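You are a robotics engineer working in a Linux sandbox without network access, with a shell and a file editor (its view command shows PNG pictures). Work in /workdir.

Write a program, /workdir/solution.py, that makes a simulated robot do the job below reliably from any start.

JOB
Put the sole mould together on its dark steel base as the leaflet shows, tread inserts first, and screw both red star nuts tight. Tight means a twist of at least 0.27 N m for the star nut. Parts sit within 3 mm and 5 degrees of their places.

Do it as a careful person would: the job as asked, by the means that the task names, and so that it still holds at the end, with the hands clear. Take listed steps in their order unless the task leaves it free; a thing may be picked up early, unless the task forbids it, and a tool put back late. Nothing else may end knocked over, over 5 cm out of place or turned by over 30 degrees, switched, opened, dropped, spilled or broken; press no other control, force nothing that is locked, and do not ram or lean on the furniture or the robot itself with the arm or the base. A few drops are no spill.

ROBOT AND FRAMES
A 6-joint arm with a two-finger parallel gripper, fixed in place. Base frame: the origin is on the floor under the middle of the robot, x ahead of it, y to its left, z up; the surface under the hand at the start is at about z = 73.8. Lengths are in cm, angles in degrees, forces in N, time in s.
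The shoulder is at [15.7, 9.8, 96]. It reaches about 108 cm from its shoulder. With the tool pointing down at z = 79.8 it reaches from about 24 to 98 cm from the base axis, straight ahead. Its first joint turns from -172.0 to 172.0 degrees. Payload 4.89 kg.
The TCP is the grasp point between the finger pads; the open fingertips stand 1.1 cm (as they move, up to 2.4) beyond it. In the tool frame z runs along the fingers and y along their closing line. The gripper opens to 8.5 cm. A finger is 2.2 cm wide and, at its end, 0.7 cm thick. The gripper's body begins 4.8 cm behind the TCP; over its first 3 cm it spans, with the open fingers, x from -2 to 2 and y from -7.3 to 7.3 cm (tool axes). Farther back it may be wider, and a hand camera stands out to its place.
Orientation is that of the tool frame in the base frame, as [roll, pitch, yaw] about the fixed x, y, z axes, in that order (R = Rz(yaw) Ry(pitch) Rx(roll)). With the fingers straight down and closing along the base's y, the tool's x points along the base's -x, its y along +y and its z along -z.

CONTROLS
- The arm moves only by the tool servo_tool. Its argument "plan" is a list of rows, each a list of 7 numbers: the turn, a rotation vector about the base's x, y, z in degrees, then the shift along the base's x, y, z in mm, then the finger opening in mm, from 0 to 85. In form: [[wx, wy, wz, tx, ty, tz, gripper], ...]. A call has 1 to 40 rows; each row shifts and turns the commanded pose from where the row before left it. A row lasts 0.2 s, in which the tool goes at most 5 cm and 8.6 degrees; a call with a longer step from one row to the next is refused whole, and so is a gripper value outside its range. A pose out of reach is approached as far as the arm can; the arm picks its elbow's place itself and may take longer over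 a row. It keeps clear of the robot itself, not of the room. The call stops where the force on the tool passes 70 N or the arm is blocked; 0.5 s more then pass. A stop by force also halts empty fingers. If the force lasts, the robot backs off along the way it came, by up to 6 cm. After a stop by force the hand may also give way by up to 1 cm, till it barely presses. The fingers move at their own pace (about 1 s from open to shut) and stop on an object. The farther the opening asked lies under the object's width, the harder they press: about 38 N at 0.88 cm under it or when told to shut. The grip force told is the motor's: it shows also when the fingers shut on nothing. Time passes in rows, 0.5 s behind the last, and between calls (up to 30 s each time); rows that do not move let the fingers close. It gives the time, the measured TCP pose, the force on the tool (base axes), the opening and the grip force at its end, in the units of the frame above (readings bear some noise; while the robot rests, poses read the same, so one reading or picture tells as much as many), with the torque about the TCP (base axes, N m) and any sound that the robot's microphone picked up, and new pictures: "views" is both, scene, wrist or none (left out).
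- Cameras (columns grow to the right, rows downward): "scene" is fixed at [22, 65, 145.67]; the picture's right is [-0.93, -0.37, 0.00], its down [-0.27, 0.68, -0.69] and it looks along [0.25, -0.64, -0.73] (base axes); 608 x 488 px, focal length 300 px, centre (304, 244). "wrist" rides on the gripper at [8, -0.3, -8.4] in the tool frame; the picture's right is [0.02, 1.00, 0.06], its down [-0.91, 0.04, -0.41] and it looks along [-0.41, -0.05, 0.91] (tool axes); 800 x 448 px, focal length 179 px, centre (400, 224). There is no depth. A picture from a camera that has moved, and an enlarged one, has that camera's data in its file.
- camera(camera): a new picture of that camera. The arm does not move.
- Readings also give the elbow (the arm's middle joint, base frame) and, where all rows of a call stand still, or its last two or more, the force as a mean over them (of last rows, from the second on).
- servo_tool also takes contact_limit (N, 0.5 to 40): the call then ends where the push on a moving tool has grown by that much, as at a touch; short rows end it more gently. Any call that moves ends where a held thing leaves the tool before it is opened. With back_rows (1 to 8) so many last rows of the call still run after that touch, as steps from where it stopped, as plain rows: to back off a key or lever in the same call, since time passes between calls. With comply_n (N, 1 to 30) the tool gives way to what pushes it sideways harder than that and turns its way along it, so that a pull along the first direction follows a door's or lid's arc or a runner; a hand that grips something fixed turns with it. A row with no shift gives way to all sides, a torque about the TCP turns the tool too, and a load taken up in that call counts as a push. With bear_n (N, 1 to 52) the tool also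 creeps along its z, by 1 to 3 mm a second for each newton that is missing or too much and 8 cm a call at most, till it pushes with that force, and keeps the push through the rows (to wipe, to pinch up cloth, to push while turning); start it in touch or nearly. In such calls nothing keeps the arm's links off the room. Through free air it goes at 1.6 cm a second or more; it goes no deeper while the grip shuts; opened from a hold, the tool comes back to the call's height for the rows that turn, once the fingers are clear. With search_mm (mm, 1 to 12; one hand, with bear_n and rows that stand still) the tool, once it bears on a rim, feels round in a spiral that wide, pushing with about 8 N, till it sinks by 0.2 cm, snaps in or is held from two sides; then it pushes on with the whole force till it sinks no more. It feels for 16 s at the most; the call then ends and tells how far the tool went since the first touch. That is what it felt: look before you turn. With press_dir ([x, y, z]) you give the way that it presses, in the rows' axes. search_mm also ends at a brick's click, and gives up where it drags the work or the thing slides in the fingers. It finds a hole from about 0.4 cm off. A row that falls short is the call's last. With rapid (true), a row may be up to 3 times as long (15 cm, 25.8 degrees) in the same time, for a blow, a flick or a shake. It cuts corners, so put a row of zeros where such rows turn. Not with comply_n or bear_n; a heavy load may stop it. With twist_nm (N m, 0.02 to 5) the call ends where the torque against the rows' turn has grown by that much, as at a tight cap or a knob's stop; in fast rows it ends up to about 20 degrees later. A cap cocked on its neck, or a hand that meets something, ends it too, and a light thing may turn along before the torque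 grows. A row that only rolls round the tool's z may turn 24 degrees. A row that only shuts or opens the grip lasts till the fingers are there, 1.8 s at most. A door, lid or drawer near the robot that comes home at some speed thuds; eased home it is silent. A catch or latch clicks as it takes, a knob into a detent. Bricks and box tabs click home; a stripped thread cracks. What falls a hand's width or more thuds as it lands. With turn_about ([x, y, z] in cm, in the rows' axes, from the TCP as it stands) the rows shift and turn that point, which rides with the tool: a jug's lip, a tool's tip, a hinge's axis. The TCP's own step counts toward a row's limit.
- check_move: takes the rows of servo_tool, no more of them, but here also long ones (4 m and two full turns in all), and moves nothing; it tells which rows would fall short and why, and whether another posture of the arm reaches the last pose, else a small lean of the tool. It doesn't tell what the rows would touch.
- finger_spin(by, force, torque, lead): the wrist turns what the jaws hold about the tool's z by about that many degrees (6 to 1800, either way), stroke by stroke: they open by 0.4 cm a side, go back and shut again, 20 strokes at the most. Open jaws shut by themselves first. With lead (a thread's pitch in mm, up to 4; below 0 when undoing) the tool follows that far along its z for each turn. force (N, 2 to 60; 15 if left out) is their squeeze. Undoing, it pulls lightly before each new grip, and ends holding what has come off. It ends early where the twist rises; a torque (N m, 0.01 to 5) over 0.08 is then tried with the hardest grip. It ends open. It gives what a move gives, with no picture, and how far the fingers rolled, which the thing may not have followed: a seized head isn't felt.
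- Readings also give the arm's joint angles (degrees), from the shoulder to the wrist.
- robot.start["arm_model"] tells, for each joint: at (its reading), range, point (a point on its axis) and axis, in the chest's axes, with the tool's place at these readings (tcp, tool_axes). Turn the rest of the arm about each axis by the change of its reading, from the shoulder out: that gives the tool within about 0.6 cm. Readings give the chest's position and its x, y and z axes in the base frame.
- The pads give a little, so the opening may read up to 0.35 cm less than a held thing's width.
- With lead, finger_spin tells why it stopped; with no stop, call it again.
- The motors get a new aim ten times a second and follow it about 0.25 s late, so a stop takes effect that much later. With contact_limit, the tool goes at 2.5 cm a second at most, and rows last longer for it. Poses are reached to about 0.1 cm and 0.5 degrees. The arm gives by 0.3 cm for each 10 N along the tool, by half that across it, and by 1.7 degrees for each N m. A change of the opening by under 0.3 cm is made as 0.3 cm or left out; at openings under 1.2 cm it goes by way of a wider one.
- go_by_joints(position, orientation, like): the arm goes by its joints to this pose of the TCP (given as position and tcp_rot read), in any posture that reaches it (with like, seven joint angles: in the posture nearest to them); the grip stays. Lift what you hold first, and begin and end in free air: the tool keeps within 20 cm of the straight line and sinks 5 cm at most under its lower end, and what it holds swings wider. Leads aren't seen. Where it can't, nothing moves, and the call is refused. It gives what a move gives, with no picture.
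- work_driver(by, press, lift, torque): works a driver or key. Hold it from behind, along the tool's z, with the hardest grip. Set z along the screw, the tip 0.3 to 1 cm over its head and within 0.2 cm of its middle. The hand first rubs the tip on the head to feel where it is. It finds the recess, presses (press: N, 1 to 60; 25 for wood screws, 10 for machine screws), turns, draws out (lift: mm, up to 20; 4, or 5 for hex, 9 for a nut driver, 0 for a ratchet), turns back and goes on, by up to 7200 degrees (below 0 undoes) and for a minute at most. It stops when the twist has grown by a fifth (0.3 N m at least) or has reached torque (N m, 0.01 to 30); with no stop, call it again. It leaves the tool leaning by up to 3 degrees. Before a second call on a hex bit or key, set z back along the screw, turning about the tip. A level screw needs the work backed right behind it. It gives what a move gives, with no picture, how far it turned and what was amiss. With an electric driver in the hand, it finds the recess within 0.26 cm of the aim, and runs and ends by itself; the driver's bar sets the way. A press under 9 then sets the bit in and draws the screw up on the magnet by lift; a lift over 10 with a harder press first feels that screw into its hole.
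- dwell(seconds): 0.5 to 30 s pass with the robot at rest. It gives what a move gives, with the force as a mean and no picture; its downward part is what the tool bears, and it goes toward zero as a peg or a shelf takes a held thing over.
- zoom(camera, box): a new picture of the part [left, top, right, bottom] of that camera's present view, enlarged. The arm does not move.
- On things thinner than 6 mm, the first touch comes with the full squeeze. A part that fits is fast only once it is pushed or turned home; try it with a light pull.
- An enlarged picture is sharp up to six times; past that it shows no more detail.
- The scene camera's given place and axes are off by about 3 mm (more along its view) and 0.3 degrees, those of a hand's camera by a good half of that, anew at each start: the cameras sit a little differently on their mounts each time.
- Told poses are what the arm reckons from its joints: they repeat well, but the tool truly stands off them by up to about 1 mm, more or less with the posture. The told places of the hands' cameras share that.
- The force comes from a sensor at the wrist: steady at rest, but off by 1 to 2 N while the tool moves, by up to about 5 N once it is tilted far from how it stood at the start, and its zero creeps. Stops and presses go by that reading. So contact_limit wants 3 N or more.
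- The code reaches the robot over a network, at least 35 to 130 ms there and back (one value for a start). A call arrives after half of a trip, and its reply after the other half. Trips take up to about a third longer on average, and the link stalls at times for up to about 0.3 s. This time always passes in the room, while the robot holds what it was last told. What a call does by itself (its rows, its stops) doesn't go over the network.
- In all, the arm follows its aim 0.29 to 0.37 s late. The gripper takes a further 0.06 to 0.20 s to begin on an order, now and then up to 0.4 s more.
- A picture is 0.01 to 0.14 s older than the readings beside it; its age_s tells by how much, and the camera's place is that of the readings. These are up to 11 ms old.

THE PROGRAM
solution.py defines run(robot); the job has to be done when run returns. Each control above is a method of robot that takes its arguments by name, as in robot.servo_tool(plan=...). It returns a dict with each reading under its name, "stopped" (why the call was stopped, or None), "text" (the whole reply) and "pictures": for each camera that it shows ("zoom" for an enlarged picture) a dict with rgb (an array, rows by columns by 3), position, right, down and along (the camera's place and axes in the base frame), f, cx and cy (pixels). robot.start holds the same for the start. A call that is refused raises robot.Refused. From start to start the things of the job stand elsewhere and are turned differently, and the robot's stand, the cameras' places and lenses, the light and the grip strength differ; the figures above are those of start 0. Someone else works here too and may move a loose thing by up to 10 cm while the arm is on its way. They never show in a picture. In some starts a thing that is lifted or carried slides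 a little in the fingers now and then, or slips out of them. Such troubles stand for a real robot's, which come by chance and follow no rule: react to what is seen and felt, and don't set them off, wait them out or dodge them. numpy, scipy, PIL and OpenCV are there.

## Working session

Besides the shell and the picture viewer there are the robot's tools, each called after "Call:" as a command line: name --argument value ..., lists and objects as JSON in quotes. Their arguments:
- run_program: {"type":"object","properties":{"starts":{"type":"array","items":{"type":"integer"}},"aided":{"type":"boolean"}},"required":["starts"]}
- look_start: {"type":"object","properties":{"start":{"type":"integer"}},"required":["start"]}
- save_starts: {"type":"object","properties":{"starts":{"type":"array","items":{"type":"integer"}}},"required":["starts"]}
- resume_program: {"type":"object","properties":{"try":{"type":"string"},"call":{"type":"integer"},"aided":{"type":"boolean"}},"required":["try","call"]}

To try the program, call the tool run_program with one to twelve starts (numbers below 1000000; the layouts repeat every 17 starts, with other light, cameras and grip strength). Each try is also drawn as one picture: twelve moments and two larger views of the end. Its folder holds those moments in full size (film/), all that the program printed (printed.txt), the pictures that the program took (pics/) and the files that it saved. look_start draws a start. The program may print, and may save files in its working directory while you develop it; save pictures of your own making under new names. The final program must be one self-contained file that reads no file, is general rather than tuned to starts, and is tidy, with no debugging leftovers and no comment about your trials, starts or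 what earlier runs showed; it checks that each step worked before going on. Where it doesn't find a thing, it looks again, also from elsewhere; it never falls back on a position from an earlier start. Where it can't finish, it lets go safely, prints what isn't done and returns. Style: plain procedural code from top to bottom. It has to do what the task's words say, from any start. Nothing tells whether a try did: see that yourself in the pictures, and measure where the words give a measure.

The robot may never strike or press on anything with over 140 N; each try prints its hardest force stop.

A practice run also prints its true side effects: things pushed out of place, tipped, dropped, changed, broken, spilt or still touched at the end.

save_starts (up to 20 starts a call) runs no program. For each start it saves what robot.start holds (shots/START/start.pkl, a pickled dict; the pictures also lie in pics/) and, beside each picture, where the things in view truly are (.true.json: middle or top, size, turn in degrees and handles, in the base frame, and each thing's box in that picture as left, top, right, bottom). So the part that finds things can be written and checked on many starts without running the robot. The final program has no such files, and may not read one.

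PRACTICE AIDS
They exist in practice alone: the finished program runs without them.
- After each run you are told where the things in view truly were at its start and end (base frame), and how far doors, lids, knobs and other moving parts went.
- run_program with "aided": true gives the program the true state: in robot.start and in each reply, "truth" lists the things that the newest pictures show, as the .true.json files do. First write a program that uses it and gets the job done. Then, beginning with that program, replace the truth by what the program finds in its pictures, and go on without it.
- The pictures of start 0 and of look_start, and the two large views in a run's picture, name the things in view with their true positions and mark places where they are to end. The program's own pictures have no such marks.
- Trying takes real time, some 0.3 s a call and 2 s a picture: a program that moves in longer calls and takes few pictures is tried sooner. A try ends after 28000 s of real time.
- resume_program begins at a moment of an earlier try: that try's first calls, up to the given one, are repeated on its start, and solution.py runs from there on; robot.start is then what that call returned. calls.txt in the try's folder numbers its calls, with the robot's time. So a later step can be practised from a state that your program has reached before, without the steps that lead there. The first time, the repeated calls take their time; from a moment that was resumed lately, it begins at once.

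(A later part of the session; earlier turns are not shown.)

```bash
cd /workdir && cat src/70_act.py src/80_run.py
```

```text
# ---------------------------------------------------------------- handling parts

PITCH = 1.5      # of the studs' thread
TORQUE = 0.42    # N m; a star nut is tight from 0.27 on


def approach(part, goal, width):
    """Go over a tool pose on the part, and take a last look: gives the corrected pose."""
    travel(within_reach(raised(goal, 60)))
    set_grip(max(width, 50))
    before = put(part, part.pose)
    scan = look_at(centre(part), part.shape.radius + 35)
    review(scan)
    shift = centre(part) - centre(before)
    print('  close look', round(part.score, 2), shift, turn_between(before.pose, part.pose)); shot('pick', scan.views, [part])  #DBG
    if part.score < min(0.65, before.score - 0.15) or distance_to(part, before.pose) > 4:
        raise Trouble("it is no longer where it was")
    goal = (part.pose @ inverse(before.pose) if part.shape.period else pose(*shift)) @ goal
    set_grip(width)
    settle(raised(goal, 22), 0.6)
    return goal


def grip(part, way):
    """Close the fingers on the part in the planned way."""
    width = min(85, way.width + 2 * way.gap)
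    goal = approach(part, way.pick, width)
    if not move(raised(arm.aim, -22), step=4, contact_limit=6) and arm.at[2, 3] > goal[2, 3] + 2:
        part.score = 0.0
        raise Trouble("the fingers met something on the way down")
    print('  at pick', (inverse(goal) @ arm.at)[:3, 3], turn_between(goal, arm.at), arm.reply['contact_force'])  #DBG
    set_grip(way.width - 10)
    print('  gripped', round(opening(), 1), 'of', round(way.width, 1), arm.reply['grip_force'], arm.reply['contact_force'])  #DBG
    if not holding() or opening() > way.width + 6:
        part.score = 0.0
        set_grip(width)
        raise Trouble("the fingers did not close on it")
    arm.held, arm.hold = part, pose(*(inverse(arm.at) @ goal)[:3, 3] * (1, 0, 1)) @ way.hold


def let_go(gap=3):
    arm.held.pose, arm.held = arm.at @ arm.hold, None
    set_grip(opening() + 2 * gap + 1)
    move(raised(arm.aim, 10), within_reach(raised(arm.aim, 50)), step=20, rest=3)


def check_hold():
    """See how the held part sits between the fingers."""
    if not holding():
        raise Trouble("it slipped out of the fingers")
    part = put(arm.held, arm.at @ arm.hold)
    points = apply(part.pose, part.shape.points)
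    view = look(points + 8 * unit(points - centre(part)))
    stray = (3, 0.5, 2, 0.5, 10, 3 if part.shape.period else 0.5)
    best = fit(part, [view], stray, frame=arm.at)
    if best.score < 0.75:
        tips = arm.at @ pose(z=fingertip(opening()) - 4)
        for x, z, pitch in product((-4, 0, 4), (-3, 0, 3, 6), (-30, -15, -6, 0, 6, 15, 30)):
            guess = put(part, tips @ pose(x, 0, z, 0, pitch) @ inverse(tips) @ part.pose)
            guess = fit(guess, [view], stray, frame=arm.at)
            guess.score -= 0.1
            best = max(best, guess, key=lambda thing: thing.score)
    print('  hold', round(best.score, 2), (centre(best) - centre(part)) @ arm.at[:3, :3], turn_between(part.pose, best.pose) @ arm.at[:3, :3], round(opening(), 1)); shot('hold', [view], [best])  #DBG
    if best.score < 0.3:
        raise Trouble("it is not seen between the fingers")
    arm.hold = inverse(arm.at) @ best.pose


def tool_for(goal):
    """The tool pose that puts the held part at the goal."""
    if not arm.held.shape.period:
        goal = goal @ pose(yaw=turn_between(goal, arm.at @ arm.hold) @ goal[:3, 2])
    return goal @ inverse(arm.hold)


def lower_to(height):
    """Lower the tool gently to this height. False if the held part sticks before that."""
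    move(raised(arm.aim, height - 0.5 - arm.at[2, 3]), step=2, contact_limit=7)
    print('  down', arm.at[:2, 3], round(arm.at[2, 3] - height, 1), arm.reply['contact_force'], arm.reply['ft_torque'], str(arm.reply['stopped'])[:40], arm.reply['time'])  #DBG
    if not holding():
        raise Trouble("it slipped out of the fingers")
    return arm.at[2, 3] < height + 1


def twist_in(height):
    """Turn a round part that sticks to and fro, until the tool gets down to this height."""
    axis, room = arm.aim @ arm.hold, obstacles(arm.held)
    for yaw in (25, -25, 45, -45):
        turned = axis @ pose(yaw=yaw) @ inverse(arm.hold)
        if stance(raised(turned, height - turned[2, 3]), opening(), room)[0] < np.inf:
            print('  twist', yaw)  #DBG
            move(raised(turned, arm.aim[2, 3] - turned[2, 3]), contact_limit=15)
            if lower_to(height):
                return True
    return False


def insert(way):
    """Lower the held part into its seat, or onto the table."""
    target, depth = way.target, way.target.how.depth
    for attempt in range(4):
        check_hold()
        goal = tool_for(way.goal)
        tips = apply(goal, finger_points(round(way.width)))[:, 2].min()
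        drop = max(way.drop, target.how.hover, target.floor + 1 - tips)
        askew = tilt_of(arm.hold) < 177 or abs(arm.hold[0, 3]) > 1.8
        if drop > target.how.drop + 2 or tilt_of(goal) < 120 or target.screwed and askew:
            raise Trouble("it has shifted too far in the fingers")
        rim, end = goal[2, 3] + depth, goal[2, 3] + drop
        if not depth:
            settle(raised(goal, drop + 7), 1)
            lower_to(end - 1)
            return
        settle(raised(goal, max(depth, drop) + 2.5), 0.3)
        print('  over', goal[:2, 3], (arm.at - goal)[:3, 3], turn_between(goal, arm.at), 'drop', round(drop, 1), arm.reply['contact_force'], arm.reply['time'])  #DBG
        if lower_to(end):
            return
        if arm.at[2, 3] > rim - 0.7 or target.screwed or attempt:
            bear(10, search_mm=2)
            print('  search', (arm.at - goal)[:3, 3], arm.reply['contact_force'], arm.reply['ft_torque'], arm.reply['time'], extra())  #DBG
            if target.screwed or lower_to(end):
                return
        if not arm.held.shape.period and arm.at[2, 3] < rim and twist_in(end):
            return
        if arm.at[2, 3] < rim - depth / 2:
            return    # far enough in to drop home once it is let go
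        move(raised(arm.aim, rim + 10 - arm.at[2, 3]), step=6, rest=3)
    raise Trouble("it does not go into its seat")


def set_down(way):
    """After a mishap, put what is still held back where it was taken, and open the fingers."""
    print('  set down', holding(), opening(), arm.at[:3, 3], arm.reply['time'], CALLS[0])  #DBG
    arm.held.score = 0.0
    if holding():
        miss = centre(put(arm.held, way.start)) - centre(put(arm.held, way.pick @ arm.hold))
        with suppress(Trouble):
            travel(raised(way.pick, 35))
            settle(pose(*miss[:2], 35) @ way.pick, 0.4)
    if holding():
        move(raised(arm.aim, bench.level - arm.aim[2, 3]), step=3, contact_limit=6)
    let_go()


def spin(angle, **options):
    """Screw the nut under the hand down by this angle. False if it stiffened before that."""
    while angle > 30:
        reply = note(arm.robot.finger_spin(by=min(angle, 1800), lead=PITCH, **options))
        print('  spin', arm.at[2, 3] - arm.aim[2, 3], reply['time'], opening(), reply['ft_torque'], extra())  #DBG
        arm.aim, arm.grip = arm.at.copy(), opening()
        if reply["stopped"]:
            return False
        angle -= max(30, reply["fingers rolled"])
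    return True


def check_place(part, goal):
    """See whether the part that was just let go lies at the goal; else look closer."""
    views = look_at(centre(put(part, goal)), part.shape.radius + 15).views
    guesses = [put(part, goal @ pose(yaw=yaw)) for yaw in range(0, 60 if part.kind == "star nut" else 1, 10)]
    fits = [fit(guess, views, (3, 3, 0.01, 0.01, 0.01, 5), neighbours(guess)) for guess in guesses]
    seen = max(fits, key=lambda thing: thing.score)
    print('  after', round(seen.score, 2), centre(seen) - centre(guesses[0]), turn_between(goal, seen.pose)); shot('after', views, [seen])  #DBG
    part.pose, part.score = seen.pose, seen.score
    if not is_at(part, goal):
        examine(part)


def carry(part, way):
    """Take the part to its target; a star nut is run down to a little short of its seat."""
    print(part.kind, 't', arm.reply['time'], 'calls', CALLS[0], 'at', centre(part), 'tilt', round(tilt_of(part.pose)), 'cost', round(way.cost, 1), 'pick', coordinates(way.pick), 'gaps', way.gap, way.end_gap, 'put', coordinates(way.goal @ inverse(way.hold)), 'depth', way.target.how.depth)  #DBG
    depth = way.target.how.depth
    grip(part, way)
    try:
        x, y, z = centre(part) - centre(put(part, way.goal))
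        part_way_in = part.shape.period <= 60 and np.hypot(x, y) < 1.5 and 0 < z < depth - 1
        if not (part_way_in and (way.target.screwed or twist_in(arm.at[2, 3] - z + max(1, way.drop)))):
            if not move(raised(arm.aim, 30), step=5, contact_limit=25):
                raise Trouble("it could not be lifted")
            print('  lifted', round(opening(), 1), arm.reply['contact_force'], arm.reply['ft_torque'])  #DBG
            arm_drop(part, route(raised(way.goal @ inverse(arm.hold), way.target.how.depth + 15)))  #DBG
            travel(raised(way.goal @ inverse(arm.hold), depth + 15))
            insert(way)
    except Trouble:
        set_down(way)
        raise
    if way.target.screwed:
        spin(360 * (depth - 2) / PITCH)
    let_go(min(3, way.end_gap))
    check_place(part, way.goal)


def drag(part, press, shift):
    """Slide a flat part along the table under the shut fingers."""
    print('drag', part.kind, 't', arm.reply['time'], 'calls', CALLS[0], centre(part), coordinates(press), shift)  #DBG
    press = approach(part, press, 0)
    part.drags, part.score = part.drags + 1, 0.0
    touched = not move(raised(arm.aim, -30), step=4, contact_limit=5)
    print('  touched', touched, (arm.at - press)[:3, 3], arm.reply['contact_force'])  #DBG
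    if touched and arm.at[2, 3] < press[2, 3] + 3:
        bear(20, shift)
        print('  dragged', (arm.at - press)[:3, 3], arm.reply['contact_force'], arm.reply['stopped'])  #DBG
        part.pose = pose(*shift) @ part.pose
    move(within_reach(raised(arm.aim, 40)), rest=3)


def move_on(part, seat, tries=3):
    """Make one move that brings the part nearer to its seat (None: aside), or that clears its way."""
    near = [t for t in neighbours(part) if t.kind in HANDLING and not t.placed]
    in_the_way = [t for t in near if lies_over(t, part)]
    if not in_the_way:
        way = first_plan(part, seat)
        flat = part.kind in FLAT_KINDS and tilt_of(part.pose) < 3 and floor_of(part) < 3
        awkward = not way or way.gap < 3 or part.shape.period and tilt_of(way.pick) < 168
        if flat and awkward and (part.drags < 3 or not way):
            slide = plan_drag(part)
            if slide:
                return drag(part, *slide)
        if way:
            return carry(part, way)
        in_the_way = [t for t in near if first_plan(part, None, t)] + near
    if not in_the_way or not tries:
        part.score = SEEN
        raise Trouble("there is no room to grip it")
    return move_on(in_the_way[0], None, tries - 1)


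def install(kind, seat):
    """Get a part of this kind into its seat."""
    for _ in range(12):
        part = locate(kind, seat)
        if is_at(part, seat):
            part.placed = True
            part.pose = part.pose if kind == "star nut" else seat
            return
        try:
            move_on(part, seat)
        except Trouble as trouble:
            print(f"{kind}: {trouble}; trying again")
    raise Trouble(f"the {kind} could not be put in its seat")


def inspect(parts):
    """See whether these placed parts are still in their seats; any that is not is loose again."""
    scan = look_from_two_sides(bench.base.pose[:3, 3], 135, 150)
    for part in parts:
        seat = part.pose
        seen = fit(part, scan.views, (2, 2, 3, 0.1, 0.1, 2), neighbours(part))
        print('  inspect', part.kind, round(seen.score, 2), centre(seen) - centre(part))  #DBG
        if not is_at(seen, seat):
            examine(part)
            part.placed = is_at(part, seat)
    shot('inspect', scan.views, parts)  #DBG
    return all(part.placed for part in parts)


def placed_at(kind, seat):
    return [t for t in things_of(kind) if t.placed and distance_to(t, seat) < 20]


def assemble(*kinds):
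    """Install these kinds of parts in turn, and see that they have all stayed in their seats."""
    steps = [(kind, seat) for kind in kinds for seat in seats_of(kind)]
    for _ in range(3):
        for kind, seat in steps:
            if not placed_at(kind, seat):
                checkpoint()  #DBG
                install(kind, seat)
        if inspect([part for kind, seat in steps for part in placed_at(kind, seat)]):
            return
    raise Trouble("a part does not stay in its seat")


def tighten(seat):
    """Screw the star nut on this seat tight."""
    nut = placed_at("star nut", seat)[0]
    turn = wrap(heading(nut.pose[:, 0]) - heading(seat[:3, 3]), 60) + heading(seat[:3, 3])
    over = tool(*seat[:2, 3], seat[2, 3] + 9 + fingertip(36), turn)
    travel(raised(over, 25))
    set_grip(50)
    settle(raised(over, 16), 0.3)
    if not move(raised(arm.aim, -16), step=4, contact_limit=8):
        raise Trouble("the fingers met something on the way down to a star nut")
    arm.held, arm.hold = nut, inverse(arm.at) @ nut.pose
    tight = not spin(3000, torque=TORQUE) and "torque asked" in arm.reply["stopped"]
    let_go()
    check_place(nut, seat)
    nut.placed = is_at(nut, seat)
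    return tight and nut.placed


def tighten_both():
    """Tighten the nuts in turn, until each has also held the torque after the other."""
    results = []
    checkpoint()  #DBG
    for seat in seats_of("star nut") * 4:
        if not placed_at("star nut", seat):
            install("star nut", seat)
        results.append(False)
        with suppress(Trouble):
            results[-1] = tighten(seat)
        if results[-3:] == [True] * 3:
            return
    raise Trouble("the star nuts do not come tight")


# ---------------------------------------------------------------- the job

TREAD = ("waist insert", "heel insert", "toe insert", "size slug")
LID = ("top plate", "vent pin", "sprue bush")


def prepare(robot):
    """Calibrate the camera, and find what is on the table."""
    picture = robot.start["pictures"]["wrist"]
    eye.mount, eye.error = inverse(arm.at) @ camera_pose(picture), np.eye(4)
    eye.f, eye.size = picture["f"], np.array(picture["rgb"].shape[1::-1])
    find_base()
    review(survey())
    dump_world()  #DBG


def withdraw():
    """Set down what may still be held, and take the hand clear of the work."""
    if arm.held:
        move(raised(arm.aim, bench.level - arm.aim[2, 3]), step=3, contact_limit=6)
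        let_go()
    move(within_reach(raised(arm.aim, max(0, 950 - arm.aim[2, 3]))), rest=3)


def run(robot):
    arm.robot = robot
    note(robot.start)
    arm.aim, arm.grip, arm.held = arm.at.copy(), 85.0, None
    bench.base, bench.leaflet, bench.things = None, None, []
    undone = ["tightening the nuts"]
    resume(robot)  #DBG
    try:
        prepare(robot)
        assemble(*TREAD, "guide pin")
        assemble(*TREAD, "guide pin", "orange wall", "green wall")
        assemble(*LID, "collar")
        assemble(*LID, "star nut")
        tighten_both()
        undone = []
        assemble(*LID, "star nut")
        print("The mould is assembled and both star nuts are tight.")
    except (Trouble, robot.Refused) as trouble:
        parts = [kind for kind in HANDLING if sum(t.placed for t in things_of(kind)) < SHAPES[kind].count]
        print(f"Stopped: {trouble}. Not done: {', '.join(parts + undone)}.")
    with suppress(robot.Refused):
        withdraw()
    finish()  #DBG
```

```bash
cd /workdir && cat src/30_eye.py src/60_look.py
```

```text
# ---------------------------------------------------------------- seeing

eye = Record(mount=None, f=None, size=None, error=np.eye(4))
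RESTING = (5, 5, 1.0, 0.1, 0.1, 5)    # how far each coordinate of a fitted pose may stray
LOOSE = (3, 3, 3, 10, 10, 10)
GLARE = 243                           # brightness from which colours are washed out
MARGIN = 160                          # room round a plan for the largest pattern


def camera_pose(picture):
    T = np.eye(4)
    axes = np.transpose([picture[k] for k in ("right", "down", "along")])
    T[:3, :3] = Rotation.from_matrix(axes).as_matrix()
    T[:3, 3] = np.multiply(picture["position"], 10)
    return T


def lens(view):
    """The calibrated pose of the camera that took a view."""
    return view.told @ eye.error


def project(view, points):
    q = apply(inverse(lens(view)), points)
    return q[:, :2] / np.maximum(q[:, 2:], 1) * view.f + view.centre


def sample(image, pixels):
    pixels = pixels.astype(np.float32).reshape(len(pixels), -1, 2)
    return cv2.remap(image, pixels, None, cv2.INTER_LINEAR)


def make_view(picture):
    """A picture with its camera, its grain, and a mask of what the hand leaves free."""
    view = Record(rgb=picture["rgb"], told=camera_pose(picture), f=picture["f"], tool=arm.at,
                  centre=np.array([picture["cx"], picture["cy"]]) - 0.5)
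    free = np.full(view.rgb.shape[:2], 255, np.uint8)
    for box in finger_boxes(opening()):
        hull = cv2.convexHull(project(view, apply(arm.at, corners(box))).astype(np.int32))
        cv2.fillConvexPoly(free, hull, 0)
    view.free = cv2.erode(free, None, iterations=4, borderValue=0)
    slope = ndimage.gaussian_filter(view.rgb.astype(np.float32), (1.3, 0.8, 0), (0, 1, 0))
    view.grain = max(0.5, float(np.median(length(slope[::3, ::3]))))
    return view


def look(points):
    """An enlarged wrist picture that takes in these points."""
    q = apply(inverse(arm.at @ eye.mount), points)
    pixels = np.clip(q[:, :2] / np.maximum(q[:, 2:], 1) * eye.f + eye.size / 2, 0, eye.size)
    half = eye.size / 2 * np.clip((np.ptp(pixels, axis=0) / eye.size).max(), 1 / 6, 1)
    middle = np.clip((pixels.min(0) + pixels.max(0)) / 2, half, eye.size - half)
    box = np.r_[middle - half, middle + half].round().astype(int).tolist()
    return make_view(arm.robot.zoom(camera="wrist", box=box)["pictures"]["zoom"])


def in_view(view, points):
    return sample(view.free, project(view, points))[:, 0] == 255


def hidden(points, origin, things):
    """Which of the points the things hide from a camera at origin."""
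    result = np.zeros(len(points), bool)
    for thing in things:
        into = inverse(thing.pose)
        p = apply(into, points)
        ray = unit(apply(into, origin) - p) + 1e-9
        for tier in thing.shape.tiers:
            a = (np.r_[tier.outline.min(0), tier.low] - p) / ray
            b = (np.r_[tier.outline.max(0), tier.high - tier.chamfer] - p) / ray
            near, far = np.maximum(np.minimum(a, b).max(1), 0.8), np.maximum(a, b).min(1)
            hit = np.flatnonzero(near < far)
            if len(hit):
                along = np.linspace(near[hit], far[hit], 9)[..., None]
                result[hit] |= within(tier, p[hit] + along * ray[hit]).any(0)
    return result


def model_edges(thing, view):
    """Points on the thing's edges that the view should show, and their directions."""
    origin = lens(view)[:3, 3]
    e = apply(inverse(thing.pose), origin)
    edges = []
    for tier in thing.shape.tiers:
        p, t = tier.rim, tier.along
        out = np.c_[t[:, 1], -t[:, 0]]
        side = ((e[:2] - p) * out).sum(1)
        facing = side > 0
        bevel = facing | (side + e[2] - tier.high > 0)
        for keep, rim, z in ((bevel, p, tier.high - tier.chamfer),
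                             (~bevel & (e[2] > tier.high), p - out * tier.chamfer, tier.high),
                             (facing | (e[2] < tier.low), p, tier.low)):
            edges.append(np.c_[at_height(rim, z), at_height(t, 0)][keep])
        for i in np.flatnonzero(facing != np.roll(facing, 1)):
            x, y = p[i] if abs(side[i]) < abs(side[i - 1]) else p[i - 1]
            edges += [[(x, y, z, 0, 0, 1)]
                      for z in np.arange(tier.low + 1, tier.high - tier.chamfer - 0.5, 1.5)]
    for x, y, z, radius, through in thing.shape.rings:
        if e[2] > z or through and e[2] < 0:
            p, t = resample(circle(radius, x, y), 24)
            edges.append(np.c_[at_height(p, z if e[2] > z else 0.3), at_height(t, 0)])
    edges = np.vstack(edges)
    points = apply(thing.pose, edges[:, :3])
    keep = in_view(view, points) & ~hidden(points, origin, [thing])
    return points[keep], edges[keep, 3:] @ thing.pose[:3, :3].T


def nearest_edges(view, points, directions, span):
    """Search span mm to both sides of each model edge for the picture's edge.

    Gives the offsets in mm, the way in which each is measured, and which were found.
    """
    camera = lens(view)
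    q = apply(inverse(camera), points)
    pixels = project(view, points)
    along = unit(project(view, points + 0.1 * directions) - pixels)
    across = np.c_[along[:, 1], -along[:, 0]]
    way = np.c_[across, -(across * q[:, :2]).sum(1) / q[:, 2]] * view.f / q[:, 2:]
    scale = length(way)
    width = np.maximum(span * scale, 1.5)[:, None]
    steps = np.arange(-int(width.max()) - 7, int(width.max()) + 7.1, 0.5)
    line = pixels[:, None] + steps[:, None] * across[:, None]
    profile = np.mean([sample(view.rgb, line + k * along[:, None]) for k in (-1.5, 0, 1.5)], 0)
    slope = 2 * length(ndimage.gaussian_filter1d(profile, 1.6, axis=1, order=1))
    peak = (slope >= np.roll(slope, 1, 1)) & (slope > np.roll(slope, -1, 1))
    peak &= slope - ndimage.grey_opening(slope, (1, 13)) > 2.5 * view.grain    # not a soft shadow
    peak &= (abs(steps) <= width) & (sample(view.free, line) > 0)
    merit = peak * np.minimum(slope, 30 * view.grain) ** 0.5 * np.exp(-(steps / width) ** 2)
    k, i = merit.argmax(1), np.arange(len(points))
    a, b, c = slope[i, k - 1], slope[i, k], slope[i, k + 1]
    offset = steps[k] + 0.25 * np.clip((a - c) / (a - 2 * b + c - 1e-9), -1, 1)
    return offset / scale, unit(way) @ camera[:3, :3].T, merit[i, k] > 0


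def leverage(frame, points, ways):
    """How far each point goes along its way for small shifts and turns of a frame."""
    ways = ways @ frame[:3, :3]
    return np.c_[ways, np.radians(np.cross(apply(inverse(frame), points), ways))]


def fit(thing, views, stray, others=(), span=2.5, frame=np.eye(4), calibrate=False):
    """The thing at the pose where its edges fit the views best.

    stray tells how far it may shift along and turn about the frame's axes. Its score is
    the share of its edges that were found; the others may hide about half of them. With
    calibrate, the camera's place on the hand is fitted as well.
    """
    thing = put(thing, thing.pose)
    stray = np.r_[stray, (2, 2, 2, 0.3, 0.3, 0.3) if calibrate else ()]
    total = np.zeros(len(stray))
    slacks = [max(1, length(lens(view)[:3, 3] - centre(thing)) / 230) for view in views]
    for reach in np.r_[span, np.geomspace(span, 0.6, 5)]:
        pivot = frame.copy()
        pivot[:3, 3] = centre(thing)
        table, whole = [], 0
        for view, slack in zip(views, slacks):
            points, directions = model_edges(thing, view)
            shown = ~hidden(points, lens(view)[:3, 3], others)
            points, directions, whole = points[shown], directions[shown], whole + len(points)
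            if len(points) >= 12:
                offsets, ways, found = nearest_edges(view, points, directions, reach * slack)
                table.append(np.c_[offsets, found, leverage(pivot, points, ways),
                                   -leverage(lens(view), points, ways)] / slack)
        if not table:
            return put(thing, thing.pose, score=0.0)
        table = np.vstack(table)
        offsets, found, rows = table[:, 0], table[:, 1] > 0, table[:, 2:2 + len(stray)]
        step = np.zeros(len(stray))
        for softness in (0.7, 0.4, 0.25, 0.25):
            weight = found / (1 + ((offsets - rows @ step) / (softness * reach)) ** 2)
            step = np.linalg.solve(rows.T * weight @ rows + np.diag(stray ** -2.0),
                                   rows.T @ (weight * offsets) - total * stray ** -2.0)
        total += step
        thing.pose = pivot @ nudge(step[:6]) @ inverse(pivot) @ thing.pose
        if calibrate:
            eye.error = eye.error @ nudge(step[6:])
        thing.score = np.sum(found & (abs(offsets - rows @ step) < 0.5)) / max(len(found), 0.45 * whole)
    return thing


def top_view(view, image, z, low, size):
    """An image of the view, mapped onto the level plane z at 1 mm a pixel."""
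    square = np.array([(0, 0), (100, 0), (100, 100), (0, 100)]) + lens(view)[:2, 3]
    mapping = cv2.getPerspectiveTransform(project(view, at_height(square, z)).astype(np.float32),
                                          (square - low).astype(np.float32))
    return cv2.warpPerspective(image, mapping, size)


def coloured(rgb, colour):
    """Which pixels have this colour; glare turns brass and copper pale."""
    hue, saturation, value = cv2.split(cv2.cvtColor(rgb.astype(np.float32), cv2.COLOR_RGB2HSV))
    wanted, tolerance, least, most = COLOURS[colour]
    glare = (value > GLARE) & (hue < 90) & (colour in ("brass", "copper"))
    return (abs(wrap(hue - wanted)) <= tolerance) & (saturation >= least) & (saturation <= most) | glare


def make_plan(views, z, low, high):
    """The views merged on the level plane z: its colours, and its edges in 12 directions."""
    size = tuple((high - low).astype(int).tolist())
    x, y = np.meshgrid(*(np.arange(n, dtype=np.float32) for n in size), sparse=True)
    nearest = np.full(size[::-1], np.inf, np.float32)
    field = np.zeros(size[::-1], np.complex64)
    plan = Record(low=low, rgb=np.zeros((*size[::-1], 3), np.uint8), edges={})
    for view in views:
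        foot = (lens(view)[:3, 3] - np.r_[low, z]).astype(np.float32)
        distance = (x - foot[0]) ** 2 + (y - foot[1]) ** 2 + foot[2] ** 2
        take = (cv2.erode(top_view(view, view.free, z, low, size), None) == 255) & (distance < nearest)
        smooth = cv2.GaussianBlur(view.rgb, (0, 0), max(0.8, 0.5 * view.f / foot[2]))
        flat = top_view(view, smooth, z, low, size)
        slope = cv2.Sobel(flat, cv2.CV_32F, 1, 0)[take] + 1j * cv2.Sobel(flat, cv2.CV_32F, 0, 1)[take]
        field[take] = (slope ** 2).sum(1) / (8 * view.grain) ** 2
        nearest[take], plan.rgb[take] = distance[take], flat[take]
    strength = np.clip(np.sqrt(abs(field)) - 1.5, 0, 4.4)
    field /= abs(field) + 1e-6
    for k in range(12):
        agreement = np.clip(3 * (field * complex(np.exp(-2j * np.pi * k / 12))).real - 1.7, 0, 1)
        edges = np.pad(cv2.dilate((strength * agreement + 0.5).astype(np.uint8), np.ones((2, 2))), MARGIN)
        for i, j in product((0, 1), (0, 1)):
            plan.edges[k, i, j] = edges[i::2, j::2].copy()
    return plan


def match(plan, points, directions, yaws, colour="any", least=0.6):
    """Where a flat pattern of up to 63 edge points fits the plan: (x, y, yaw, share found)."""
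    points = points @ (1, 1j)
    normals = np.angle(directions @ (1j, -1), deg=True)
    allowed = cv2.dilate(coloured(plan.rgb[1::2, 1::2], colour).astype(np.uint8), None, iterations=5)
    rows, columns = allowed.shape
    best, best_yaw = np.zeros_like(allowed), np.zeros(allowed.shape)
    for yaw in yaws:
        total = np.zeros_like(best)
        turned = np.round(points * np.exp(1j * np.radians(yaw))) + MARGIN * (1 + 1j)
        for p, k in zip(turned, np.round((normals + yaw) / 15).astype(int) % 12):
            (top, i), (left, j) = divmod(int(p.imag), 2), divmod(int(p.real), 2)
            total += plan.edges[k, i, j][top:top + rows, left:left + columns]
        best_yaw[total > best] = yaw
        np.maximum(best, total, out=best)
    shares = best * allowed / np.float32(4 * len(points))
    places = []
    while len(places) < 60 and shares.max() > least:
        row, column = np.unravel_index(shares.argmax(), shares.shape)
        places.append((*plan.low + (2 * column - 0.5, 2 * row - 0.5), best_yaw[row, column], shares.max()))
        cv2.circle(shares, (int(column), int(row)), 2, 0, -1)
    return places


# ---------------------------------------------------------------- looking around

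def travel(goal):
    if not move(*route(goal), step=32 if arm.held else 48, rest=3):
        raise Trouble("the arm was stopped on its way: " + arm.reply["stopped"])


def look_at(point, radius):
    """A scan of what lies within this radius of a point: a view, and the patch's corners."""
    view = mask_leaflet(look(point + at_height(circle(radius), 0)))
    return Record(views=[view], low=point[:2] - radius, high=point[:2] + radius)


def find_base():
    """Find the base, and calibrate the camera on it from all sides."""
    _, points, directions, yaws = pattern("base", 0)
    for x, y in ((620, 0), (620, -180), (620, 180), (480, 0), (740, 0)):
        move(tool(x, y, 1070), rest=3)
        middle = np.array([x, y, 762])
        views = [look(middle + at_height(oblong(150, 300), 0))]
        guesses = []
        for z in range(748, 777, 7):
            plan = make_plan(views, z, middle[:2] - (220, 380), middle[:2] + (220, 380))
            guesses += [(share, pose(u, v, z, yaw))
                        for u, v, yaw, share in match(plan, points, directions, yaws)[:1]]
        share, T = max(guesses, key=lambda guess: guess[0], default=(0, None))
        if share > 0.85:
            break
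    else:
        raise Trouble("the base was not found")
    base = fit(make_thing("base", T), views, (5, 5, 10, 0.01, 0.01, 5))
    for yaw, lean in ((120, 0), (40, 0), (0, -20), (0, 20), (-60, 0), (-150, 0)):
        x, y, z = base.pose[:3, 3]
        move(tool(x, y, z + 150, first_joint(tool(x, y, z)) + yaw + 12, lean) @ pose(-25), rest=3)
        views.append(look(apply(base.pose, base.shape.points)))
    for span in (4, 1.5):
        base = fit(base, views, (9, 9, 10, 0.01, 0.01, 5), span=span, calibrate=True)
    if base.score < 0.5:
        raise Trouble("the camera could not be calibrated on the base")
    bench.base, bench.level = base, base.pose[2, 3] - BASE_HEIGHT
    print('base', base.score, base.pose[:3, 3], heading(base.pose[:, 0]), eye.error[:3, 3], turn_between(np.eye(4), eye.error))  #DBG


def survey(shift=0):
    """A scan of the whole table; shift moves the places from which it is seen."""
    views = []
    for bearing, radius in ((48, 430), (42, 770), (15, 770), (-15, 770), (-42, 770), (-48, 430), (0, 410)):
        radial = pose(*SHOULDER[:2], bench.level, bearing + 7 * shift) @ pose(radius + 35 * abs(shift))
        station = within_reach(radial @ tool(0, 0, 335, 0, -4))
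        if bench.leaflet:
            travel(station)
        else:
            move(raised(arm.aim, station[2, 3] - arm.aim[2, 3]), station, step=48, rest=3)
        for ahead in (-90, 140):
            views.append(look(apply(radial, at_height(circle(1, n=4) * (125, 290) + (ahead, 0), 0))))
    bench.leaflet = bench.leaflet or find_leaflet(views[4:8])
    if not bench.leaflet:
        raise Trouble("the leaflet, which the arm must keep clear of, was not found")
    dump_scan(Record(views=[mask_leaflet(view) for view in views], low=BENCH_LOW, high=BENCH_HIGH))  #DBG
    return Record(views=[mask_leaflet(view) for view in views], low=BENCH_LOW, high=BENCH_HIGH)


def look_from_two_sides(point, radius, height, turn=0):
    """A scan of a patch round a point, in two views from this height."""
    scans = []
    bearing = heading(point - SHOULDER)
    for side in (-1, 1):
        spot = pose(*point, bearing) @ pose(50) @ pose(yaw=turn) @ pose(0, side * 0.45 * height, height)
        station = within_reach(tool(*spot[:3, 3], bearing))
        points = np.vstack([apply(station, finger_points(85)), arm_points(station)])
        station = within_reach(raised(station, max(0, 25 - headroom(obstacles().wide, points))))
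        travel(station)
        if arm.grip < 85:
            set_grip(85)
        scans.append(look_at(point, radius))
    scans[0].views += scans[1].views
    dump_scan(scans[0])  #DBG
    return scans[0]


def sightings(part, scan, floors, aslant=True):
    """What might be this part in a scan, also in or just above one of its seats; the best first."""
    kind = part.kind
    twins = [t for t in things_of(kind) if t is not part and (t.placed or t.score >= CLEAR)]
    poses = [raised(seat, z) for seat in seats_of(kind) for z in range(0, HANDLING[kind].depth + 4, 4)]
    if kind == "size slug":    # it also fits into its hole sideways
        poses += [poses[0] @ pose(yaw=yaw) @ lying(kind, 90) for yaw in range(0, 180, 20)]
        poses += [poses[0] @ lying(kind, 180)]
    for again in (aslant, False):
        found = [thing for thing in candidates(kind, scan, floors, poses + [part.pose])
                 if all(length((centre(thing) - centre(t))[:2]) > 10 for t in twins)]
        if not again or found and found[0].score >= SURE:
            break
        poses += guesses_aslant(kind, scan, found[:1])
    return found


def examine(part):
    """Look closely at how a part lies."""
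    radius = part.shape.radius
    scan = look_from_two_sides(centre(part), radius + 30, 100 + radius)
    found = sightings(part, scan, {0, max(0, round(floor_of(part)))})
    print('  examine', [(round(float(f.score)*100), round(tilt_of(f.pose)), round(float(floor_of(f)), 1)) for f in found[:3]]); shot('examine', scan.views, found[:1])  #DBG
    part.score = found[0].score if found else 0.0
    part.pose = found[0].pose if part.score >= SEEN else part.pose


def recover(part):
    """Search ever more widely for a lost part, and check each find from close by."""
    spot = np.r_[centre(part)[:2], bench.level]
    doubts, best = [], put(part, part.pose)
    for search in range(5):
        if search < 2:
            scan = look_from_two_sides(spot, part.shape.radius + 115 + 90 * search, 230 + 50 * search, 60 * search)
        else:
            scan = survey((1, -1, 0)[search - 2])
        review(scan)
        for guess in sightings(part, scan, [0] + RAISED_FLOORS, search < 2 and part.score < SURE):
            if len(doubts) < 3 * (search + 1) and all(distance_to(guess, T) > 10 for T in doubts):
                doubts.append(guess.pose)
                part.pose = guess.pose
                examine(part)
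                if part.score >= CLEAR:
                    return
                best = max(best, put(part, part.pose), key=lambda t: t.score)
    part.pose, part.score = best.pose, best.score
    if part.score < SEEN:
        raise Trouble(f"a {part.kind} was not found")


def locate(kind, seat):
    """The loose part of this kind that is nearest to its seat; lost ones are looked for first."""
    if all(t.placed for t in bench.things if t.kind == kind):
        bench.things.append(make_thing(kind, seat))
    loose = sorted((t for t in bench.things if t.kind == kind and not t.placed),
                   key=lambda t: length(centre(t) - seat[:3, 3]))
    for part in loose:
        unusual = part is loose[0] and (kind == "vent pin" or not stands_plainly(part))
        if part.score >= SEEN and (part.score < CLEAR or unusual):
            examine(part)
        if part.score < CLEAR:
            recover(part)
    return min(loose, key=lambda t: length(centre(t) - seat[:3, 3]))
```

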